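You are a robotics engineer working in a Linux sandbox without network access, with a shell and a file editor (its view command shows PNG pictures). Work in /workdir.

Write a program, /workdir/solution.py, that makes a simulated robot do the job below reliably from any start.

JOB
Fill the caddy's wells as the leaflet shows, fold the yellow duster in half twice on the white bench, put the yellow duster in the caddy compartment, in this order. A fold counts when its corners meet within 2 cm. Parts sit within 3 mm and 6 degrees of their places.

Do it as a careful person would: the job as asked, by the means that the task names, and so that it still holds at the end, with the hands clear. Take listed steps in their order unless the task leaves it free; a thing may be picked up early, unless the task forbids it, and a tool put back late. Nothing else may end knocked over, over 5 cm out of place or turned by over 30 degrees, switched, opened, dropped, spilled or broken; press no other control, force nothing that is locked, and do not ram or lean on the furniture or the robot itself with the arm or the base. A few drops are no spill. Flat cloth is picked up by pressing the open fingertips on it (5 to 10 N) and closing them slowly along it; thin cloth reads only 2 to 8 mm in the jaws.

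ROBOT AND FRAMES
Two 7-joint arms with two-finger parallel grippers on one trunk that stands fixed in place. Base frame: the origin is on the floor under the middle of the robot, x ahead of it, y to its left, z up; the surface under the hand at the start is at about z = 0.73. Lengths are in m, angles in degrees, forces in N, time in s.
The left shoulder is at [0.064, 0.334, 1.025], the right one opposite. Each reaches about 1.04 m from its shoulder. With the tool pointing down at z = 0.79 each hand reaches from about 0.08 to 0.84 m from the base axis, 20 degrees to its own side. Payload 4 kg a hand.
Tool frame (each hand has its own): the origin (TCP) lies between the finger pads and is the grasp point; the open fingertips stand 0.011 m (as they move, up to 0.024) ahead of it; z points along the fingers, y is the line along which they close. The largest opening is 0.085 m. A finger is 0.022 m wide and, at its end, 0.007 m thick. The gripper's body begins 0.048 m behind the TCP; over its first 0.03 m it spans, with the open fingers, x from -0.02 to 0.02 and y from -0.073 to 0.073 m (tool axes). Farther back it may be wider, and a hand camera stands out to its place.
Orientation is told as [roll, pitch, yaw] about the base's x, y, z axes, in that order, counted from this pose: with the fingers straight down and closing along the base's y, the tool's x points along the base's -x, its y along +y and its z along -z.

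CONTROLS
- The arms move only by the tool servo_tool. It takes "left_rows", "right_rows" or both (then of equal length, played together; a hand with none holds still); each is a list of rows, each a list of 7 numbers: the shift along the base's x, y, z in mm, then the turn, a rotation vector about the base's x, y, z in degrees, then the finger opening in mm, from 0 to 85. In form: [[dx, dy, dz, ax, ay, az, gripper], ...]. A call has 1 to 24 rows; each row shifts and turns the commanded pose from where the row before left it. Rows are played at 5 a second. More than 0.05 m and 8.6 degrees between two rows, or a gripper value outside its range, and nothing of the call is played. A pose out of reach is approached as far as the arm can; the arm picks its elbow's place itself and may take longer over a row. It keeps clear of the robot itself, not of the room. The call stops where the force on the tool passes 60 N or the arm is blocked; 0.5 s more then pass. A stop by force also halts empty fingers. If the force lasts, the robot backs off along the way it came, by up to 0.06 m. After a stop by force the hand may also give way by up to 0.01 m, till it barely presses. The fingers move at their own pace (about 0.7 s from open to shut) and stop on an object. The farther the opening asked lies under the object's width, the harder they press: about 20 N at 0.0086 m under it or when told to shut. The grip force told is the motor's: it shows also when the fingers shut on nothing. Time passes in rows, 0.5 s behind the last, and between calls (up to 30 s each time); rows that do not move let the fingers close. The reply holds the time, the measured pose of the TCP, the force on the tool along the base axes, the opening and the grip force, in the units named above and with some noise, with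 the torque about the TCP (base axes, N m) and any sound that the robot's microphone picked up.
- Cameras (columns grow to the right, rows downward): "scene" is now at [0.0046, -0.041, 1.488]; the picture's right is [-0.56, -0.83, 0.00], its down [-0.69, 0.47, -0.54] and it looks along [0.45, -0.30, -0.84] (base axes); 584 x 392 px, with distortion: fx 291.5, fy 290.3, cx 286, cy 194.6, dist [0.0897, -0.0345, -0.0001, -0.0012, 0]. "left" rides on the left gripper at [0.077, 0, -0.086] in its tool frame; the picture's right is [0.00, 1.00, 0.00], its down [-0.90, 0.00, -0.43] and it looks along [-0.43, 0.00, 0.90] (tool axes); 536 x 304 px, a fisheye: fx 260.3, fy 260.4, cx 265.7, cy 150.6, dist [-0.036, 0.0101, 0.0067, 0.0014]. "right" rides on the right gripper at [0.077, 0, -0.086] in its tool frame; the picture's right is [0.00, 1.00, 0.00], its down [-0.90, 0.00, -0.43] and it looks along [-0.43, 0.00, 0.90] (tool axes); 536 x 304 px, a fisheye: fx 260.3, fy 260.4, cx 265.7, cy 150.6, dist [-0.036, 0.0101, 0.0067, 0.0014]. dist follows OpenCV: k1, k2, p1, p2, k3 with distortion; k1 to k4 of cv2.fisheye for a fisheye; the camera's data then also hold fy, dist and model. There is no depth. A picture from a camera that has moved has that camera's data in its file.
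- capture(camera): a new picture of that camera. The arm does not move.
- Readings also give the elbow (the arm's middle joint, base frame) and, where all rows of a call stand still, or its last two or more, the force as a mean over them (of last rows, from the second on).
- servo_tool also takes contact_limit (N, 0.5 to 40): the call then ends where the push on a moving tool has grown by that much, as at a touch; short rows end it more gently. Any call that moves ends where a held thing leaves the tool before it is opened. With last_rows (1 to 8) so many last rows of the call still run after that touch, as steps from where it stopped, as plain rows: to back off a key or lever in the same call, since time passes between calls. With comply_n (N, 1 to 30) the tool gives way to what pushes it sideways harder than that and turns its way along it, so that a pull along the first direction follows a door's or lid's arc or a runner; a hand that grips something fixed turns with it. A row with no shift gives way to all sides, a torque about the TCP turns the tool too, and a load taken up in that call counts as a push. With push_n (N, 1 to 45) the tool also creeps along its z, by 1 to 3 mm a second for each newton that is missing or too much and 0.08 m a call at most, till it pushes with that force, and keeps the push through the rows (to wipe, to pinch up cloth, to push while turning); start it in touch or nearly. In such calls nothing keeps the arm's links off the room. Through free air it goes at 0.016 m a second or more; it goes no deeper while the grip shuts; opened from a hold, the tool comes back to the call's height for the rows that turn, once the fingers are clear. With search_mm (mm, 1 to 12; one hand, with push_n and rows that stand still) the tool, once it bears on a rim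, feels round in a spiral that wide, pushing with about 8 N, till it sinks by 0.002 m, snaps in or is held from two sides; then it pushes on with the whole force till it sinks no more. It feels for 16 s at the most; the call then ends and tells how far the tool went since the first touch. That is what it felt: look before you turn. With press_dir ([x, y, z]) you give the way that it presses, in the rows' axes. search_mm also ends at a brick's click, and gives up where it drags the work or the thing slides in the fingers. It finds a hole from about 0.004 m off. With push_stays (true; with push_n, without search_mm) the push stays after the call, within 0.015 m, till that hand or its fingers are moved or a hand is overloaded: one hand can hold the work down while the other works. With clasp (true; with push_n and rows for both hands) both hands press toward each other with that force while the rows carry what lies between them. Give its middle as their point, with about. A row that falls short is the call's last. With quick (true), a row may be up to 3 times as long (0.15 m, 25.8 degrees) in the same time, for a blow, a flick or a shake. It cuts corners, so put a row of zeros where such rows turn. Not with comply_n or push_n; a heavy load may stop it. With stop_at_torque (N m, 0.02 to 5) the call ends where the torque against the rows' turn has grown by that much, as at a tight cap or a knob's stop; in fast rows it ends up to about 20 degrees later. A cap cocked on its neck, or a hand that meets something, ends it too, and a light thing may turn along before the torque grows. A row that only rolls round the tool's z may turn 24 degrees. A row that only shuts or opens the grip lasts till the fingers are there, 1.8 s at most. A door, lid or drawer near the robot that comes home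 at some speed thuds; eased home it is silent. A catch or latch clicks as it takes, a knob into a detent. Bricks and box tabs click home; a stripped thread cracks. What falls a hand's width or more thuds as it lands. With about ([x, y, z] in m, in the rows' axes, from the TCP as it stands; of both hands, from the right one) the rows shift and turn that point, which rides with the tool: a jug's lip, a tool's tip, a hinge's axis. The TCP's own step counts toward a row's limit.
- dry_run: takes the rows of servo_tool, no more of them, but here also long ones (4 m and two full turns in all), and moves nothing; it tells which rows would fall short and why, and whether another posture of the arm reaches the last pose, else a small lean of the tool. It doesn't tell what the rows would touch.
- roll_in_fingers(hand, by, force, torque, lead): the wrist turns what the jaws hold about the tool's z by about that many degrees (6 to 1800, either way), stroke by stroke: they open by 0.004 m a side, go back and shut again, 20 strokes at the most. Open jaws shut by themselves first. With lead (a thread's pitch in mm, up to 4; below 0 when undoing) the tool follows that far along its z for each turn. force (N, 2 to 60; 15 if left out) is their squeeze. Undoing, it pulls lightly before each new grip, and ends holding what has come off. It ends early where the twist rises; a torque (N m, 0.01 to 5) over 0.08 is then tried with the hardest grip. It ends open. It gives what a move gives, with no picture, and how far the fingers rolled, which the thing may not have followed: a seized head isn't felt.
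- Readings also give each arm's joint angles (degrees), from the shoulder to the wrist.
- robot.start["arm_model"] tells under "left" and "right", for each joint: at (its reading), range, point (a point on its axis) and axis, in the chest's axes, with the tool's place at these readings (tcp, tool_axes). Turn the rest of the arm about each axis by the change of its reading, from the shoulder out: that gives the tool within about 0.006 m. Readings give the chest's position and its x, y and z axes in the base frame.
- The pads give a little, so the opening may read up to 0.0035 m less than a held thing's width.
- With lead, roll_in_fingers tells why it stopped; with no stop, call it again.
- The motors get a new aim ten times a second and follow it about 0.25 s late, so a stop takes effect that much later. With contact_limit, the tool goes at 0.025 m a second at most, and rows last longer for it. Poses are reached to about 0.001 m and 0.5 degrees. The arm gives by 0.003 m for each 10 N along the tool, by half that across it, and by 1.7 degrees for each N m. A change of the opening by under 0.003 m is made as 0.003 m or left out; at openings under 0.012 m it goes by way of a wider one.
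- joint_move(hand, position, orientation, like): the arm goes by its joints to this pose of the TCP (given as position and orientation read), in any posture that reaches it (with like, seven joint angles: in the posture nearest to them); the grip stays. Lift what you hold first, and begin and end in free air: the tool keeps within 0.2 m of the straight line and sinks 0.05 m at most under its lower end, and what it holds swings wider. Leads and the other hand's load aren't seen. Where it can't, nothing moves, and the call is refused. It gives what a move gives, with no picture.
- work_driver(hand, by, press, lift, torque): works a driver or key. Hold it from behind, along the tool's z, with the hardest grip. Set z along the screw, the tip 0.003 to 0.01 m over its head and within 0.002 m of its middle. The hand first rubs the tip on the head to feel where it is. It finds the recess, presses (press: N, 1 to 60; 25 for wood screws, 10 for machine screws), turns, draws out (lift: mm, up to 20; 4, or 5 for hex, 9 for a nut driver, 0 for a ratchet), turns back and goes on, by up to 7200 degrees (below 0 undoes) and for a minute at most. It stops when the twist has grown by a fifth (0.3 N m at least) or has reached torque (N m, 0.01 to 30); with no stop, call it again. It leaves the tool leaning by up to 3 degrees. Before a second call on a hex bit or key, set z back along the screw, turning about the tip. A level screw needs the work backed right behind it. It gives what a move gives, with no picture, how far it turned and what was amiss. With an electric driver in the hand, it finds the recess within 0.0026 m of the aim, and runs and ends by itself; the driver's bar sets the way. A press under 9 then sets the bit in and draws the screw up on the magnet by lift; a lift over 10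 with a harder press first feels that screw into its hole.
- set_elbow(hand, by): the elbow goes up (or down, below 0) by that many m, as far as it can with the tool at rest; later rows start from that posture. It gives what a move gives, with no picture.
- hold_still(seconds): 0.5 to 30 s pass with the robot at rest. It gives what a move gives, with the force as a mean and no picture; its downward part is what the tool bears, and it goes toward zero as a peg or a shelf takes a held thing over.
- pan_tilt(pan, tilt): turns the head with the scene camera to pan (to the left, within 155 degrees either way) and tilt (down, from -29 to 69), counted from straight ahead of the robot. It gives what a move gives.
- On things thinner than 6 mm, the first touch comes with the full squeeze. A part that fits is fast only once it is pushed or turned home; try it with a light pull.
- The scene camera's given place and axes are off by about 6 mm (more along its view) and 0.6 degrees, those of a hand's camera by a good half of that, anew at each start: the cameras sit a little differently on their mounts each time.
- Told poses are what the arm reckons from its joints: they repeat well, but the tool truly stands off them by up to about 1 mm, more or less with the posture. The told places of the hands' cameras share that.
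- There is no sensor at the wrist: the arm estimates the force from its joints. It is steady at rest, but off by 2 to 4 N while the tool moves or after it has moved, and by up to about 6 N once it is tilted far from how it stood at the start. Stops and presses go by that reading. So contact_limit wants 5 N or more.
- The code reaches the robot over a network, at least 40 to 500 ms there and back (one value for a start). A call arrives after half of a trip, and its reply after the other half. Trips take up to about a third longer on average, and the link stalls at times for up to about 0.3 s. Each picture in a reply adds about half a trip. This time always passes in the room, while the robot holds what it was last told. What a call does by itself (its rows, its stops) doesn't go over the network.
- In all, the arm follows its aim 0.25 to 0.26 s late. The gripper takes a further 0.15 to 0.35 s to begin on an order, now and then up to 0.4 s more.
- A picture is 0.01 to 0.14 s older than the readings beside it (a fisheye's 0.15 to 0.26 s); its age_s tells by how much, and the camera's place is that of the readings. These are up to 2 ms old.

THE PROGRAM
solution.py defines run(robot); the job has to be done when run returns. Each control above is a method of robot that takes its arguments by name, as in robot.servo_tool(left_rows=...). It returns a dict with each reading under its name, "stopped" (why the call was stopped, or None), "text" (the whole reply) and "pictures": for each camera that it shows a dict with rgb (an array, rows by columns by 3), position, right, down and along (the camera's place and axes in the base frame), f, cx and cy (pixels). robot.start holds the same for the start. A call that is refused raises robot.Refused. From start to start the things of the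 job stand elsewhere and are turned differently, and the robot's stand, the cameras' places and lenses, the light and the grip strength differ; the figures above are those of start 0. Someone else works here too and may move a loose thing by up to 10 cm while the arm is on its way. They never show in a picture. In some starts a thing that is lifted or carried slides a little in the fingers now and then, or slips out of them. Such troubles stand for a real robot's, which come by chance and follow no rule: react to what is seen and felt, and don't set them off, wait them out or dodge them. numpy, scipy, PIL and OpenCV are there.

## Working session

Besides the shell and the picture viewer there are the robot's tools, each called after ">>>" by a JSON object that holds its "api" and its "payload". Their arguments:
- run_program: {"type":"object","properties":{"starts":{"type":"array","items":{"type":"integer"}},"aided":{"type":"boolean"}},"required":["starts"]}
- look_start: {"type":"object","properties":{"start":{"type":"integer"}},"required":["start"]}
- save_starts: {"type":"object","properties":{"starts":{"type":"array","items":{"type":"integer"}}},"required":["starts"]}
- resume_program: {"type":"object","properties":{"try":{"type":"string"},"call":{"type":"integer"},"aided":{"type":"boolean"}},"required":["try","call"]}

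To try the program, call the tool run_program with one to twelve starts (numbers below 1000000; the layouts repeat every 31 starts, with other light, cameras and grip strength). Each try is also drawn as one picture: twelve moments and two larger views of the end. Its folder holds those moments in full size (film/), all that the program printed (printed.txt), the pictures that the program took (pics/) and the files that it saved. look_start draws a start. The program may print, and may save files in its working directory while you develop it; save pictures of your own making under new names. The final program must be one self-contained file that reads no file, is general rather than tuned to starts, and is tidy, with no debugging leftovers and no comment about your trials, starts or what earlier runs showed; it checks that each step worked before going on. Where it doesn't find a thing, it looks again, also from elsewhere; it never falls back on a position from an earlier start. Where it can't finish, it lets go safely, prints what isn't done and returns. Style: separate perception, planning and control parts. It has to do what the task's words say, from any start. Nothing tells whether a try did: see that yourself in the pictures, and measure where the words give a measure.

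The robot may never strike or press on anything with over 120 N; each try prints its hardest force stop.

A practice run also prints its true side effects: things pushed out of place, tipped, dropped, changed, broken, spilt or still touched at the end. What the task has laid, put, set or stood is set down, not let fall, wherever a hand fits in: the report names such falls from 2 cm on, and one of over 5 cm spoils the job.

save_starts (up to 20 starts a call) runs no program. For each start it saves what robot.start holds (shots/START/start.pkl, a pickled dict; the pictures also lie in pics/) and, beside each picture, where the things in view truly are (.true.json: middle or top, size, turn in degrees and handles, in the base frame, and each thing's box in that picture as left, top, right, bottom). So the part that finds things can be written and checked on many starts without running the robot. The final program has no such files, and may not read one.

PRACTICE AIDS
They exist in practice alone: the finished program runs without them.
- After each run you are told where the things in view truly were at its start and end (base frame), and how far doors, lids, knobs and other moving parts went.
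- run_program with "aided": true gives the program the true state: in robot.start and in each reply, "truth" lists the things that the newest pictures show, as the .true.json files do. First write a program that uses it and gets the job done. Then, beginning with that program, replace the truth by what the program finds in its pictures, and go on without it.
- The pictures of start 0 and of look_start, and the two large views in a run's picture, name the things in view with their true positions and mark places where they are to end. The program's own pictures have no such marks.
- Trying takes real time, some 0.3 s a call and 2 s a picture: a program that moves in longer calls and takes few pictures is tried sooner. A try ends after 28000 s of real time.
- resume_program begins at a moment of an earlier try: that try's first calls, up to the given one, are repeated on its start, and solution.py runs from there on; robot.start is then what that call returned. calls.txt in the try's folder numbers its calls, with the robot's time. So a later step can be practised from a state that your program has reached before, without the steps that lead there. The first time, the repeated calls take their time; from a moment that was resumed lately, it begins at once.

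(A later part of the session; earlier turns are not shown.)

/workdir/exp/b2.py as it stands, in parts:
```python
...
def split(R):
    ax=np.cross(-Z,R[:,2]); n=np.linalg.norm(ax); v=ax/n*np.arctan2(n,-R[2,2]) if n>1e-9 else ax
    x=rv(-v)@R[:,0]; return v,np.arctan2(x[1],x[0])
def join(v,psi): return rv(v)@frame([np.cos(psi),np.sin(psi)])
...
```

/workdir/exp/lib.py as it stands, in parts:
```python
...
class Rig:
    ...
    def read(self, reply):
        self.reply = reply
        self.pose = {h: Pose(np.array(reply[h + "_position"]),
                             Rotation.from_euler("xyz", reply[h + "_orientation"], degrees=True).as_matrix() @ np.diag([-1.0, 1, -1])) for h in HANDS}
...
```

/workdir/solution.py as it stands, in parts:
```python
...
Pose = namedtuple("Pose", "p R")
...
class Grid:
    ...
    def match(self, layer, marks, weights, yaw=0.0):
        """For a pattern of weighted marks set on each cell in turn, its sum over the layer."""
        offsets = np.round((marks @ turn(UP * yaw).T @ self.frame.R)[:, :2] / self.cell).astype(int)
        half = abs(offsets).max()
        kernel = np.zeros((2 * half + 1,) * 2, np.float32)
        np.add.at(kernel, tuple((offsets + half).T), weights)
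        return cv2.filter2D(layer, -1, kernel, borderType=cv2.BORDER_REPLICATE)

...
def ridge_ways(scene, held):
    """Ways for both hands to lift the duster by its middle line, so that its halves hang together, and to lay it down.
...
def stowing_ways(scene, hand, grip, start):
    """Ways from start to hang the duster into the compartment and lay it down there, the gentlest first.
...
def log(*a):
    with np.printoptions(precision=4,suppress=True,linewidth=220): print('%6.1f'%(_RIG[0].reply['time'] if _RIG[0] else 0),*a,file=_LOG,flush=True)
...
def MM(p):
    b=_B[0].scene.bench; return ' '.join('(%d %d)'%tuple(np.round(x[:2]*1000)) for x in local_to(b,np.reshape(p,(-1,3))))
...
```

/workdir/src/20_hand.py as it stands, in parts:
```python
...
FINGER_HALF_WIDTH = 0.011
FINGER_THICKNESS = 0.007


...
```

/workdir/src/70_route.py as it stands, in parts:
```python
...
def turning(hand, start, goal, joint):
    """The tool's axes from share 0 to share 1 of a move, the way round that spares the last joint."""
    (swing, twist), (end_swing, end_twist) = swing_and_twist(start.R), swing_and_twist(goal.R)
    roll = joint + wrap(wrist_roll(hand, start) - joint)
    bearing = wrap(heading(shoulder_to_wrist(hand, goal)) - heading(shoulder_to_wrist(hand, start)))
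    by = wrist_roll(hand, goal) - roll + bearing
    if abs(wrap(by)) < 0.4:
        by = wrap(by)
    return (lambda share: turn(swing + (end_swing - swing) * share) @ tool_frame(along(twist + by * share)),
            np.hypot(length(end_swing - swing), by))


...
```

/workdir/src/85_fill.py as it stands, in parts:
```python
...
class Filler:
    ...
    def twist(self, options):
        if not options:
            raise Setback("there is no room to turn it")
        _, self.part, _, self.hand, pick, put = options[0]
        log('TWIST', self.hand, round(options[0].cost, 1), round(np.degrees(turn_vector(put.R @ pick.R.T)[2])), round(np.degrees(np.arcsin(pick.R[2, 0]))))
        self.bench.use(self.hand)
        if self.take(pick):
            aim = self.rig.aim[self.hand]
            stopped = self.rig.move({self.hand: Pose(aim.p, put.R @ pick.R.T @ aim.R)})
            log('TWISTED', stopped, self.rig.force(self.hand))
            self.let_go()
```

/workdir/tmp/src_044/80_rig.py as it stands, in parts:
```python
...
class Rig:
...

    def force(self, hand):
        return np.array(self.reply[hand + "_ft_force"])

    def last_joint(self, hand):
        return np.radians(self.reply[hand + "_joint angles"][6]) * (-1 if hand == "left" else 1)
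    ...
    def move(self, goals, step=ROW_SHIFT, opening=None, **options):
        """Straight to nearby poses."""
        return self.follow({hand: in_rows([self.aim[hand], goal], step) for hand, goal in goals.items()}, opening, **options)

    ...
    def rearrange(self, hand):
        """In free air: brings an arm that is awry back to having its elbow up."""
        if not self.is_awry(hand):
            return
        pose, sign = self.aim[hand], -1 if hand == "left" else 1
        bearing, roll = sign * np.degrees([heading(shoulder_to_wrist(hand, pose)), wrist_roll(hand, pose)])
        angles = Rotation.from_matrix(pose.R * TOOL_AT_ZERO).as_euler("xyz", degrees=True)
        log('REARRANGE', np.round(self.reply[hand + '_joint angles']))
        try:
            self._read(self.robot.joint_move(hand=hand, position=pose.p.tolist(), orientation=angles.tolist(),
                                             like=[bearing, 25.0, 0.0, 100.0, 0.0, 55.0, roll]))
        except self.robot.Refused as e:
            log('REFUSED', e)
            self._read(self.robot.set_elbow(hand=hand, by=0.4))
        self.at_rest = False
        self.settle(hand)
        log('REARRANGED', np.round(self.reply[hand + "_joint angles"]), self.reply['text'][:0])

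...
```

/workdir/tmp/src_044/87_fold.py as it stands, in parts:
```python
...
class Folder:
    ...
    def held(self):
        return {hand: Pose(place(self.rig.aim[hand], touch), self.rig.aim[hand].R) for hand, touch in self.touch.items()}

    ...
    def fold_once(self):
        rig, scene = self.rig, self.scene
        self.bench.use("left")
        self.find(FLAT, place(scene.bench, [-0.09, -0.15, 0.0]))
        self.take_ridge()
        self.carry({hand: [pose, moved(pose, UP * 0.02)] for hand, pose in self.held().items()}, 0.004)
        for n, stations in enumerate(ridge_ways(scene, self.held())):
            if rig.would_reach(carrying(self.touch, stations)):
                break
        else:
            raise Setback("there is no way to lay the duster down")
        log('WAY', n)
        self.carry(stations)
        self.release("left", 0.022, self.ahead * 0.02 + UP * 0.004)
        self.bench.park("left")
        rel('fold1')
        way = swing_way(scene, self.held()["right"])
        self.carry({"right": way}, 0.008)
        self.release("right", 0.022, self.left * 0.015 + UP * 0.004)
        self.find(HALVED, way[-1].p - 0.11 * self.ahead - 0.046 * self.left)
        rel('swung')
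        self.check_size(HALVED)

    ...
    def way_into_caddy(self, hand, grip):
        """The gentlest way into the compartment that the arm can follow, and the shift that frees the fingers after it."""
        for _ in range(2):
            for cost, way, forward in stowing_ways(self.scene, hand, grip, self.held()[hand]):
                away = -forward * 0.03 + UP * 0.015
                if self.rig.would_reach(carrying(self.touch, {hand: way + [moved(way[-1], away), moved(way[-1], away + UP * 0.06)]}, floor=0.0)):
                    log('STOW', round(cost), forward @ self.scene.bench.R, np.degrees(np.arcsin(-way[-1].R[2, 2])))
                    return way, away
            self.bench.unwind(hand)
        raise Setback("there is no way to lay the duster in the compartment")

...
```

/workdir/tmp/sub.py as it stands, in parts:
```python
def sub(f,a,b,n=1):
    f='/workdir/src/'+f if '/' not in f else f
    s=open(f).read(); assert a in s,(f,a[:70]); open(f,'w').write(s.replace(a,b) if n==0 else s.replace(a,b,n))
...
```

```bash
cd /workdir; cat src/75_cloth.py src/57_duster.py
```

```text
# --------------------------------------------------------------------------------------
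# Planning: handling the duster
# --------------------------------------------------------------------------------------

# Two fingertips on the cloth or the bench, `width` apart along `across`, with the anchor between them.
Pinch = namedtuple("Pinch", "anchor across R width")
RIDGE_INSET, RIDGE_WIDTH, RIDGE_TILT = 0.016, 0.036, 9
DRAG_WIDTH = 0.07
LOWEST_FINGER = BENCH_TOP + 0.004
SWING_PIVOT, SWING = np.array([-0.0625, 0.151, 0.0]), np.radians(101)

# Jaws that take the duster by its faces where it stands out over the bench's edge. It leaves them at `point` toward
# `forward`, dipping by `dip` degrees. The camera is to the left (`side` 1) or the right (-1), and the wrist
# `askew` degrees to the right.
Grip = namedtuple("Grip", "point forward dip side askew")
GRIP_DIP, GRIP_GAP, GRIP_ASKEW, SAFE_BEND = 18, 0.004, (0, 12, 22), 6
FACES_WIDTH, FACES_TOUCH = 0.05, UP * fingertip(0.0)
RIDGE_END = -0.175
OVERHANG = {HALVED: 0.022, QUARTERED: 0.018}
MAX_PULL = 0.08
ASIDE = 0.03


def pinch_pose(pinch, opening=None, lift=0.0):
    """The tool's pose while the fingers are this far apart."""
    edge = -FINGER_HALF_WIDTH * np.sign(pinch.R[2, 0]) * (abs(pinch.R[2, 0]) > 0.03)
    touch = [edge, 0.0, fingertip(pinch.width if opening is None else opening)]
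    return Pose(pinch.anchor + UP * lift - pinch.R @ touch, pinch.R)


def tilt_of(pinch):
    return np.degrees(np.arcsin(pinch.R[2, 0]))


def low_terrain(scene):
    """The terrain for work with the fingertips on the bench."""
    return Terrain(scene, 0.008, -0.004)


def ridge_pinches(terrain, frame):
    """By hand, the pinch at its end of the flat duster's middle line; None if one can't be made."""
    pinches = {}
    for hand, side in zip(HANDS, (1, -1)):
        anchor = place(frame, [0.0, side * (DUSTER_SIDE / 2 - RIDGE_INSET), 0.001])
        options = (Pinch(anchor, frame.R[:, 0], tool_frame(-frame.R[:, 1], tilt), RIDGE_WIDTH) for tilt in range(RIDGE_TILT, 40))
        pinches[hand] = next((pinch for pinch in options if can_take(hand, pinch_pose(pinch))), None)
        if pinches[hand] is None or terrain.lift(pinch_pose(pinches[hand]), hand_skin(RIDGE_WIDTH)) > 0:
            return None
    return pinches


def spot_cost(scene, terrain, frame):
    """How ill a place suits the first fold."""
    rim = place(frame, polygon(rectangle(*np.outer([1, 1], [-0.5, 0.5])) * DUSTER_SIDE, 8)[0])
    x, y, _ = local_to(scene.bench, rim).T
    if x.min() < -BENCH_DEPTH / 2 - 0.003 or y.min() < -BENCH_WIDTH / 2 or scene.ground(rim, 0.004).max() > BENCH_TOP:
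        return np.inf
    pinches = ridge_pinches(terrain, frame)
    return sum(map(tilt_of, pinches.values())) if pinches else np.inf


def folding_spot(scene, frame):
    """Where the flat duster, turned as it is, is best pinched by both hands."""
    terrain = low_terrain(scene)
    points = place(scene.bench, lattice(np.arange(-0.17, -0.09, 0.01), np.arange(-0.23, -0.07, 0.01), 0.0).reshape(-1, 3))
    costs = np.array([spot_cost(scene, terrain, Pose(point, frame.R)) for point in points]).reshape(8, -1)
    costs = np.minimum(ndimage.maximum_filter(costs, 3), costs + 8).ravel() + 20 * length(points - frame.p)
    return Pose(points[np.argmin(costs)], frame.R) if np.isfinite(costs.min()) else None


def sliding(pose, frames):
    """The tool's poses, from this one on, while the duster under its fingertips goes through these frames."""
    return [compose(frame, compose(inverse(frames[0]), pose)) for frame in frames]


def drag_pinch(terrain, hand, frames, lead, tilts=range(0, 45, 3)):
    """The open fingertips on the duster, side by side and `lead` ahead of its middle, to slide it through frames; or None."""
    start, way = frames[0], unit(frames[-1].p - frames[0].p)
    anchor, angles = level(start.p + lead * way, BENCH_TOP + 0.001), heading(start.R[:, 0]) + HEADINGS
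    options = [(tilt + 25 * abs(np.cross(along(angle), way)[2]) + 10 * (sign < 0), angle, sign * tilt)
               for angle in angles for tilt in tilts for sign in (1, -1)]
    for _, angle, tilt in sorted(options):
        pinch = Pinch(anchor, along(angle + np.pi / 2), tool_frame(along(angle), tilt), DRAG_WIDTH)
        poses = sliding(pinch_pose(pinch), frames)
        if all(in_reach(hand, pose) for pose in poses) and is_free(terrain, hand, poses, DRAG_WIDTH):
            return pinch
    return None


def half_turn(terrain, hand, frame, goal):
    """The fingertips on the folded duster's middle, and the frames that turn it round and take it on to a point; or None."""
    for side, by in itertools.product((1, -1), (-np.pi, np.pi)):
        pinch = Pinch(level(frame.p, BENCH_TOP + 0.001), frame.R[:, 1], tool_frame(side * frame.R[:, 0]), DRAG_WIDTH)
        by += wrap(heading(terrain.grid.frame.R[:, 0]) - heading(frame.R[:, 0]))
        frames = [Pose(frame.p, turn(UP * angle) @ frame.R) for angle in np.linspace(0, by, 13)]
        frames.append(Pose(goal, frames[-1].R))
        poses = sliding(pinch_pose(pinch), frames)
        if all(in_reach(hand, pose) for pose in poses) and is_free(terrain, hand, poses, DRAG_WIDTH):
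            return pinch, frames
    return None


def leaning(R, direction, degrees):
    """The tool's axes with the wrist swung toward a direction."""
    return turn(np.cross(UP, direction) * np.radians(degrees)) @ R


def lowest(pose, opening):
    """How high the hand's lowest point is."""
    return place(pose, hand_skin(opening))[:, 2].min()


def carrying(touches, stations, step=0.012, floor=LOWEST_FINGER):
    """Rows that take the pinched cloth through stations. By hand: where the cloth is in the tool frame, and
    for each station where it is to be, with the tool's axes."""
    ways = {hand: [] for hand in touches}
    for k in range(1, len(next(iter(stations.values())))):
        legs = {hand: (way[k - 1], way[k].p - way[k - 1].p, turn_vector(way[k].R @ way[k - 1].R.T)) for hand, way in stations.items()}
        count = int(max(max(length(shift) / step, length(by) / 0.07) for _, shift, by in legs.values())) + 1
        for hand, (start, shift, by) in legs.items():
            for share in np.arange(1, count + 1) / count:
                pose = leaned_into_reach(hand, start.p + shift * share, turn(by * share) @ start.R, touches[hand])
                ways[hand].append(moved(pose, UP * max(floor - lowest(pose, 0.003), 0.0)))
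    return ways


def past_plate(scene):
    """The leftmost place along the bench's near edge at which a level hand is well clear of the robot's plate."""
    plate = local_to(scene.bench, rectangle(*ROBOT_PLATE, BENCH_TOP))
    return plate[plate[:, 0] > -BENCH_DEPTH / 2 - 0.1, 1].min(initial=0.1) - 0.055


def strip_middle(scene, y):
    """How far to the left the middle of the halved duster is laid: near y, with room to swing it round."""
    spots = lattice(np.arange(-0.28, -0.04, 0.01), np.arange(-0.2, 0.1, 0.005), 0.0)
    taken = spots[scene.ground(place(scene.bench, spots)) > BENCH_TOP]
    return max(min(y, -0.15, taken[:, 1].min(initial=0.1) - 0.185, past_plate(scene) - 0.062), -0.235)


def ridge_ways(scene, held):
    """Ways for both hands to lift the duster by its middle line, so that its halves hang together, and to lay it down.

    The first ones draw it onto the bench over the near edge, with the hands leaning more and more away from the robot.
    """
    ahead, left = scene.bench.R.T[:2]
    middle, across = (held["left"].p + held["right"].p) / 2, held["left"].p - held["right"].p
    square = turn(UP * wrap(heading(left) - heading(across)))
    y = strip_middle(scene, local_to(scene.bench, middle)[1])
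    over_edge = ((-0.335, 0.10), (-0.335, 0.05), (-0.27, 0.04), (RIDGE_END - 0.033, 0.015), (RIDGE_END, 0.006))
    on_top = ((-0.27, 0.13), (-0.19, 0.085), (-0.07, 0.006))
    for stops, leans in ((over_edge, (0, 0)), (over_edge, (15, 0)), (over_edge, (25, 0)), (over_edge, (25, 15)),
                         (over_edge, (35, 25)), (on_top, (15, 15)), (on_top, (30, 15))):
        stations = {}
        for hand, side, lean in zip(HANDS, (1, -1), leans):
            out = side * (length(across) / 2 + 0.002)
            stations[hand] = [held[hand], moved(held[hand], UP * stops[0][1])] + [
                Pose(place(scene.bench, [x, y + out, z + 0.001]), leaning(square @ held[hand].R, ahead, lean)) for x, z in stops]
        wrists = [pose.p - WRIST_BACK * pose.R[:, 2] for pose in stations["left"][2:]]
        if length(level(wrists - SHOULDER["right"])).min() > 0.21:
            yield stations


def swing_way(scene, held):
    """Stations for the hand that keeps the right end of the crease. It draws that end round to the back, about the
    point where the strip turns by itself."""
    pivot = held.p + scene.bench.R @ SWING_PIVOT
    return [Pose(pivot + R @ (held.p - pivot), R @ held.R) for R in turn(np.outer(np.linspace(0, SWING, 11), UP))]


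def by_faces(grip, ahead=0.0, up=0.0, dip=None):
    """A station for a grip, that far ahead and up from its point."""
    R = leaning(tool_frame(grip.side * np.cross(UP, grip.forward)), -grip.forward, 90 - (grip.dip if dip is None else dip))
    return Pose(grip.point + ahead * grip.forward + up * UP, R @ turn([0.0, np.radians(grip.askew) * grip.side, 0.0]))


def tool_at(station):
    """The tool's pose while the jaws hold the duster by its faces at a station."""
    return Pose(station.p - station.R @ FACES_TOUCH, station.R)


def fits_at_edge(scene, pose):
    """Whether the open hand, low in front of the bench, is clear of the robot's plate and the table beside the bench."""
    points = place(pose, hand_skin(FACES_WIDTH))
    beside = local_to(scene.bench, points)[:, 1] < 0.01 - BENCH_WIDTH / 2
    over_plate = within(upright(0, 0, 0, 0), ROBOT_PLATE, points, 0.015)
    return bool(np.all(points[:, 2] > np.where(over_plate, ROBOT_PLATE_TOP + 0.025, np.where(beside, BENCH_TOP + 0.012, 0.0))))


def near_side(sheet, stage):
    """The frame at the point by which the duster is taken: the middle of the strip's end, or near the packet's corners."""
    R = frame_of(sheet.corners).R
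    return Pose(sheet.corners[1:3].mean(axis=0) + R @ [-stage.depth, ASIDE * (stage is QUARTERED), 0.0], R)


def way_to_edge(scene, point, stage):
    """The shift that brings this point of the duster out over the bench's edge, where it can be taken."""
    x, y, _ = local_to(scene.bench, point)
    leftmost = min(past_plate(scene), lifting_place(scene)) if stage is QUARTERED else past_plate(scene)
    return scene.bench.R @ [-BENCH_DEPTH / 2 - OVERHANG[stage] - x, min(leftmost - y, 0.0), 0.0]


def edge_grips(scene, frame):
    """The grips at the bench's edge that fit this point of the duster's near side."""
    forward = frame.R[:, 0]
    back = (local_to(scene.bench, frame.p)[0] + BENCH_DEPTH / 2 + GRIP_GAP) / (forward @ scene.bench.R[:, 0])
    grips = (Grip(level(frame.p - back * forward, BENCH_TOP + 0.002), forward, dip, side, askew)
             for side, dip, askew in itertools.product((-1, 1), (GRIP_DIP, GRIP_DIP + 10), GRIP_ASKEW))
    return [grip for grip in grips if fits_at_edge(scene, tool_at(by_faces(grip)))]


def way_in(grip):
    """Stations from over the bench's edge down in front of it, and on to the grip."""
    return [by_faces(grip, 0.015, 0.15, 90), by_faces(grip, -0.043, 0.06, 52), by_faces(grip, -0.055), by_faces(grip)]


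def over_way(grip, far_end, pull, dip):
    """Stations that pull the strip nearer and take its near end up and over onto its far end, like a page of a book.

    The end falls a little forward from the fingers; a pulled strip lags and runs a little to the right.
    """
    span = 2 * (far_end - grip.point) @ grip.forward - DUSTER_SIDE - 0.0055 + 0.055 * pull
    drift = 0.07 * pull * np.cross(grip.forward, UP)
    arch = ((0.03, 0.3, 0.12), (0.2, 0.78, 0.42), (0.5, 1, 0.72), (0.75, 0.72, 0.92), (0.92, 0.3, 1), (1, 0, 1))
    return [by_faces(grip)] + [
        moved(by_faces(grip, span * share - pull, 0.44 * span * rise + 0.004 * share, grip.dip + (180 - dip - grip.dip) * turned), drift * share)
        for share, rise, turned in arch]


def folding_way(terrain, hand, grip, far_end):
    """The way over that ends with the fingers as flat as the arm can hold them; or None."""
    options = sorted((max(dip, 60) + 0.01 * dip + 100 * pull, pull, dip) for pull in (0.0, MAX_PULL / 2, MAX_PULL) for dip in range(43, 110, 4))
    for _, pull, dip in options:
        way = over_way(grip, far_end, pull, dip)
        if all(in_reach(hand, tool_at(station)) for station in way[-3:]):
            if is_free(terrain, hand, carrying({hand: FACES_TOUCH}, {hand: way[2:]})[hand]):
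                return way
    return None


def way_up(grip):
    """Stations that raise the folded duster till it hangs."""
    return [by_faces(grip, *stop) for stop in ((), (0.0, 0.025, grip.dip + 8), (0.012, 0.06, 52), (0.045, 0.1, 75), (0.08, 0.14, 90))]


def least_bend(stations):
    """How near the right wrist comes to being straight along a way with the duster held by its faces."""
    return min(wrist_bend("right", pose) for pose in carrying({"right": FACES_TOUCH}, {"right": stations}, 0.03, 0.0)["right"])


def best_first(options):
    """Pairs of a grip and its way on, from such pairs with their costs. A wrist that gets straight swerves or flips over."""
    costs = [cost + 12 * rank + 6 * np.clip(SAFE_BEND - least_bend(way), 0, 20) for rank, (cost, _, way) in enumerate(options)]
    return [options[k][1:] for k in np.argsort(costs)]


def lifting_place(scene):
    """The leftmost place along the bench's near edge from which the duster is raised with the wrist well bent."""
    for y in np.arange(0.05, -0.2, -0.01):
        point = place(scene.bench, [-BENCH_DEPTH / 2 - GRIP_GAP, y, 0.0])
        if least_bend(way_up(Grip(point, scene.bench.R[:, 0], GRIP_DIP, -1, GRIP_ASKEW[1]))) > SAFE_BEND:
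            break
    return y


def stowing_ways(scene, hand, grip, start):
    """Ways from start to hang the duster into the compartment and lay it down there, the gentlest first.

    Each comes with its cost and with the direction in which the duster then lies from the fingers.
    """
    terrain, high, options = Terrain(scene, 0.005, 0.001), CADDY_FLOOR + 0.19, []
    for quarter, off, dip, twist in itertools.product(range(4), {0, grip.askew}, (46, 52, 60, 72), (-1, 0, 1)):
        forward, lengthwise = along(heading(scene.caddy.R[:, 0]) + np.radians(90 * quarter - off)), quarter % 2
        middle = place(scene.caddy, rectangle(*COMPARTMENT).mean(axis=0) - [0.006 * lengthwise, 0.0, 0.0])
        there = grip._replace(point=level(middle, CADDY_FLOOR) + ASIDE * np.cross(UP, forward), forward=forward)
        stops = ((0.067, 1.0, 0.122, 1.0), (0.04, 1.0, 0.098, 0.65), (-0.009, 0.6, 0.06, 0.25), (-0.041, 0.2, 0.027, 0.05), (-0.048, 0.0, 0.006, 0.0))
        down = [by_faces(there, ahead + (0.035 * drag - 0.005) * lengthwise, up, dip + (90 - dip) * steep) for ahead, drag, up, steep in stops]
        by = wrap(heading(down[0].R[:, 1]) - heading(start.R[:, 1])) + 2 * np.pi * twist
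        across = [Pose(level(start.p + (down[0].p - start.p) * share, high), turn(UP * by * share) @ start.R) for share in np.linspace(0, 1, 5)]
        if abs(by) < 4:
            options.append((dip + off + 2 * abs(by) - 10 * lengthwise, [start] + across + down, forward))
    for cost, way, forward in sorted(options, key=lambda option: option[0]):
        poses = carrying({hand: FACES_TOUCH}, {hand: way}, 0.025, CADDY_FLOOR + 0.004)[hand]
        if length(turn_vector(poses[-1].R @ way[-1].R.T)) < 0.15 and is_free(terrain, hand, poses):
            yield cost, way, forward


def is_free(terrain, hand, way, opening=0.008):
    """Whether the hand can pass through these poses without meeting something or overturning its wrist."""
    rolls = [wrist_roll(hand, pose) for pose in way]
    return (max(map(abs, rolls)) < ROLL_LIMIT and abs(np.diff(rolls)).max() < 1
            and all(terrain.lift(pose, hand_skin(opening)) <= 0 for pose in way[::-2]))
# --------------------------------------------------------------------------------------
# Perception: the duster
# --------------------------------------------------------------------------------------

DIAGONALS = rectangle((-1.0, 1.0), (-1.0, 1.0))
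# The duster at one stage of folding: its depth and width, and the height of its top.
Stage = namedtuple("Stage", "depth width top")
FLAT = Stage(DUSTER_SIDE, DUSTER_SIDE, BENCH_TOP + 0.001)
HALVED = Stage(DUSTER_SIDE, 0.124, BENCH_TOP + 0.002)
QUARTERED = Stage(0.124, 0.124, BENCH_TOP + 0.004)
STOWED = QUARTERED._replace(top=CADDY_FLOOR + 0.004)
# corners: near right, far right, far left, near left; shown: which of them were in plain view, not inferred;
# area: which cells of the bench's grid are yellow (1), are not (0) or were not seen (nan).
Sheet = namedtuple("Sheet", "corners shown area")


def yellowness(view):
    return np.clip(likeness(view.colour, YELLOW, 0.9) * 3 - 0.25, 0, 1)


def past_duster(view):
    """The same picture, not valid where the duster shows."""
    yellow = cv2.morphologyEx((yellowness(view) > 0.5).astype(np.uint8), cv2.MORPH_OPEN, np.ones((5, 5), np.uint8))
    return view.masked(cv2.morphologyEx(yellow, cv2.MORPH_CLOSE, np.ones((15, 15), np.uint8)))


def bench_grid(scene):
    return Grid(scene.bench, (-0.34, 0.2), (-0.4, 0.4), 0.00125)


def yellow_area(views, scene, stage):
    """The largest yellow patch, seen from above."""
    hiding = scene.bodies() + [caddy_box(scene.caddy)] * (stage is not STOWED)
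    yellow = bench_grid(scene).paint([view.without(hiding) for view in views], map(yellowness, views), stage.top, np.nan)
    patches = cv2.morphologyEx((yellow > 0.5).astype(np.uint8), cv2.MORPH_OPEN, np.ones((2, 2), np.uint8), anchor=(0, 0))
    groups, _ = ndimage.label(cv2.dilate(patches, np.ones((21, 21), np.uint8)))
    largest = np.argmax(np.bincount((groups * patches).ravel(), minlength=2)[1:]) + 1
    return np.where(np.isnan(yellow), np.nan, ndimage.binary_fill_holes((groups == largest) & (yellow > 0.5)))


def corner_of(grid, area, direction, among=True):
    """The yellow that lies farthest in a direction, and whether all around it was seen."""
    reach = np.where((area == 1) & among, grid.points @ unit(direction), -np.inf)
    corner = grid.points[reach >= reach.max() - 0.0012].mean(axis=0) + 0.003 * unit(direction)
    return level(corner, BENCH_TOP), not np.isnan(area[length(grid.points - corner) < 0.008]).any()


def find_duster(views, scene, stage):
    """The duster as these views show it; None if they show next to nothing of it."""
    grid, area = bench_grid(scene), yellow_area(views, scene, stage)
    if np.nansum(area) * grid.cell ** 2 < 0.003:
        return None
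    _, _, angle = cv2.minAreaRect(grid.local[area == 1][:, :2].astype(np.float32))
    axes = grid.frame.R @ turn(UP * wrap(4 * np.radians(angle)) / 4)
    corners, shown = map(np.array, zip(*(corner_of(grid, area, axes @ diagonal) for diagonal in DIAGONALS)))
    if shown.sum() >= 2:
        model = DIAGONALS * [stage.depth / 2, stage.width / 2, 0.0]
        model, middle = model - model[shown].mean(axis=0), corners[shown].mean(axis=0)
        yaw = np.arctan2(np.cross(model, corners - middle)[shown, 2].sum(), np.sum((model * (corners - middle))[shown]))
        corners[~shown] = place(upright(*middle, yaw), model)[~shown]
    return Sheet(corners, shown, area)


def frame_of(corners):
    """The frame in the middle of four corners."""
    ahead, left = DIAGONALS.T[:2] @ corners
    return upright(*corners.mean(axis=0), heading(ahead + np.cross(left, UP)))


def lies_as_before(scene, sheet, before):
    """Whether the duster is where it was, in all of the bench's top that was seen both times."""
    on_top = bench_grid(scene).local[..., 0] > 0.015 - BENCH_DEPTH / 2
    differ, common = (cv2.erode((cells & on_top).astype(np.uint8), np.ones((4, 4), np.uint8)).sum()
                      for cells in (abs(sheet.area - before.area) == 1, sheet.area + before.area == 2))
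    return differ < 0.02 * common


def size_errors(sheet, stage):
    """By how much the right, far, left and near sides are longer than they should be."""
    return length(sheet.corners - np.roll(sheet.corners, -1, axis=0)) - [stage.depth, stage.width] * 2


def yellow_reach(view, starts, direction, most):
    """How far the yellow reaches from these points on the bench along a direction; nan if the view doesn't show it."""
    steps = np.arange(0, most, 0.0005)
    yellow, shown = view.sample(yellowness(view), starts[:, None] + steps[:, None] * direction)
    last = np.argmax(np.cumsum((yellow - 0.5) * shown, axis=1), axis=1)
    clear = [steps[k] for k, row in zip(last, shown) if 4 <= k < len(steps) - 5 and row[k - 4:k + 5].all()]
    return np.median(clear) if len(clear) > 1 else np.nan


def flanks(view, anchor, inward):
    """How far the duster reaches to either side of a pinch on its middle line."""
    starts = anchor + np.outer(np.linspace(-0.008, 0.012, 7), inward)
    return np.array([0.06 + yellow_reach(view, starts + 0.06 * side, side, 0.09) for side in np.outer([1, -1], np.cross(inward, UP))])
```

```bash
cd /workdir; cat > tmp/e.py <<'E'
from sub import *
sub('80_rig.py',"except self.robot.Refused as e:\n            log('REFUSED', e)","except self.robot.Refused:\n            log('REFUSED')")
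sub('87_fold.py',"for n, stations in enumerate(ridge_ways(scene, self.held())):","for stations in ridge_ways(scene, self.held()):")
sub('87_fold.py',"        log('WAY', n)\n","")
sub('87_fold.py',"for cost, way, forward in stowing_ways(self.scene","for _, way, forward in stowing_ways(self.scene")
sub('87_fold.py',"log('STOW', round(cost), ","log('STOW', ")
sub('85_fill.py',"""            stopped = self.rig.move({self.hand: Pose(aim.p, put.R @ pick.R.T @ aim.R)})
            log('TWISTED', stopped, self""","""            self.rig.move({self.hand: Pose(aim.p, put.R @ pick.R.T @ aim.R)})
            log('TWISTED', self""")
E
PYTHONPATH=tmp python3 tmp/e.py
cat > final.sh <<'E'
#!/bin/bash
cd /workdir
python3 - <<'P'
import glob,re,ast
parts=[open(f).read().strip('\n') for f in sorted(glob.glob('src/*.py'))]
lines=[l for l in '\n\n\n'.join(parts).split('\n') if not re.match(r"\s*(log|rel)\(",l)]
s='\n'.join(lines)+'\n'
ast.parse(s); open('solution.py','w').write(s)
print(len(lines),'lines; leftovers:',re.findall(r"\b(?:log|rel|MM|label_truth)\(|_tb\b|truth",s))
P
python3 tmp/lint.py
E
chmod +x final.sh
cat > tmp/lint.py <<'E'
import ast,re,builtins,collections
s=open('/workdir/solution.py').read(); t=ast.parse(s)
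names=collections.Counter(n.id for n in ast.walk(t) if isinstance(n,ast.Name) and isinstance(n.ctx,ast.Load))
attrs=collections.Counter(n.attr for n in ast.walk(t) if isinstance(n,ast.Attribute) and isinstance(n.ctx,ast.Load))
top=set()
for n in t.body:
    if isinstance(n,(ast.FunctionDef,ast.ClassDef)):
        if n.name in top: print('twice',n.name)
        top.add(n.name)
    elif isinstance(n,ast.Assign):
        for x in ast.walk(ast.Tuple(n.targets)):
            if isinstance(x,ast.Name):
                if x.id in top: print('twice',x.id)
                top.add(x.id)
    elif isinstance(n,(ast.Import,ast.ImportFrom)): top|={(a.asname or a.name) for a in n.names}
print('unused top:',[n for n in top if not names[n] and n!='run'])
print('unused methods:',[m.name for c in t.body if isinstance(c,ast.ClassDef) for m in c.body if isinstance(m,ast.FunctionDef) and not attrs[m.name] and not m.name.startswith('__')])
fs=[n for n in t.body if isinstance(n,ast.FunctionDef)]+[m for c in t.body if isinstance(c,ast.ClassDef) for m in c.body if isinstance(m,ast.FunctionDef)]
for f in fs:
    st={n.id for n in ast.walk(f) if isinstance(n,ast.Name) and isinstance(n.ctx,ast.Store)}|{a.arg for a in ast.walk(f) if isinstance(a,ast.arg)}|{g.name for g in ast.walk(f) if isinstance(g,ast.FunctionDef) and g is not f}|{h.name for h in ast.walk(f) if isinstance(h,ast.ExceptHandler) and h.name}
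    ld={n.id for n in ast.walk(f) if isinstance(n,ast.Name) and isinstance(n.ctx,ast.Load)}
    un=st-ld-{'_','self'}; nd=ld-st-top-set(dir(builtins))
    if un: print('unused local',f.name,un)
    if nd: print('UNDEFINED',f.name,nd)
print('longest lines',sorted((len(l) for l in s.split('\n')),reverse=True)[:5], sum(len(l)>130 for l in s.split('\n')))
E
./final.sh; cat tmp/plan_new.txt | awk '{s=0; for(i=1;i<=NF;i++) if($i ~ /^[0-9]+\.[0-9]$/ && i<NF) s+=$i; printf "%s:%.0f ", $1, s}'
```

```text
2690 lines; leftovers: ['log(']
unused top: ['FINGER_THICKNESS']
unused methods: ['force']
unused local turning {'end_twist'}
longest lines [150, 148, 145, 145, 145] 21
0:2 1:3 2:1 3:2 4:5 5:0 6:37 7:2 8:0 9:1 10:3 11:2 12:1 13:10 14:2 15:2 16:21 17:1 18:2 19:2 20:38 21:0 22:0 23:2 24:2 25:4 26:36 27:4 28:1 29:0 30:2 
```

```bash
cd /workdir; cat > tmp/e.py <<'E'
from sub import *
sub('20_hand.py',"FINGER_THICKNESS = 0.007\n","")
sub('70_route.py',"(swing, twist), (end_swing, end_twist) =","(swing, twist), (end_swing, _) =")
sub('80_rig.py','''    def force(self, hand):
        return np.array(self.reply[hand + "_ft_force"])

''','')
open('/workdir/exp/dbg.py','a').write("Rig.force=lambda s,h:np.array(s.reply[h+'_ft_force'])\n")
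E
PYTHONPATH=tmp python3 tmp/e.py; ./final.sh; grep -n "log(" solution.py; cat tmp/smoke.py | head -40
```

```text
2686 lines; leftovers: ['log(']
unused top: []
unused methods: []
longest lines [150, 148, 145, 145, 145] 21
508:    return np.log(np.asarray(colour, np.float32) + 0.06) @ np.float32(
from plan import *
import dev,fake
dev.log=lambda *a:None; dev.rel=lambda *a:print(a[0],end=' '); dev.MM=lambda p:0; dev.past_duster=lambda v:v
class Fk(fake.Fake):
    def servo_tool(s,**a):
        o=super().servo_tool(**a)
        for h in HANDS: o[h+'_gripper_width']=max(o[h+'_gripper_width'],0.004)
        return o
for s in map(int,sys.argv[1:]):
    B=Bench(Fk(s)); B.scene=sc=truth_scene(s); sc.filled=list(PARTS); sc.move_caddy(sc.caddy); B.calibrated=set(HANDS); F=Folder(B); ys=strip_middle(sc,-0.125)+.056; n={HALVED:0,QUARTERED:0,FLAT:0,STOWED:0}
    def find(stage,near):
        B.use('right'); B.look_over(near,BENCH_TOP,(-0.035,0,.2)); n[stage]+=1
        c={HALVED:[-.17,ys-.04,0]}.get(stage) if n[stage]<2 else None
        c=local_to(sc.bench,near)*[1,1,0] if c is None else c
        F.sheet=Sheet(place(sc.bench,DIAGONALS*[stage.depth/2,stage.width/2,0]+c),np.ones(4,bool),None)
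    F.find=find; F.glance=lambda *a:None; dev.flanks=lambda *a:np.zeros(2); B.rig.look=lambda c:None; B.follow_caddy=lambda v:0.0
    F.fold_once(); F.fold_again(); F.stow(); print(s,round(B.rig.reply['time']))
```

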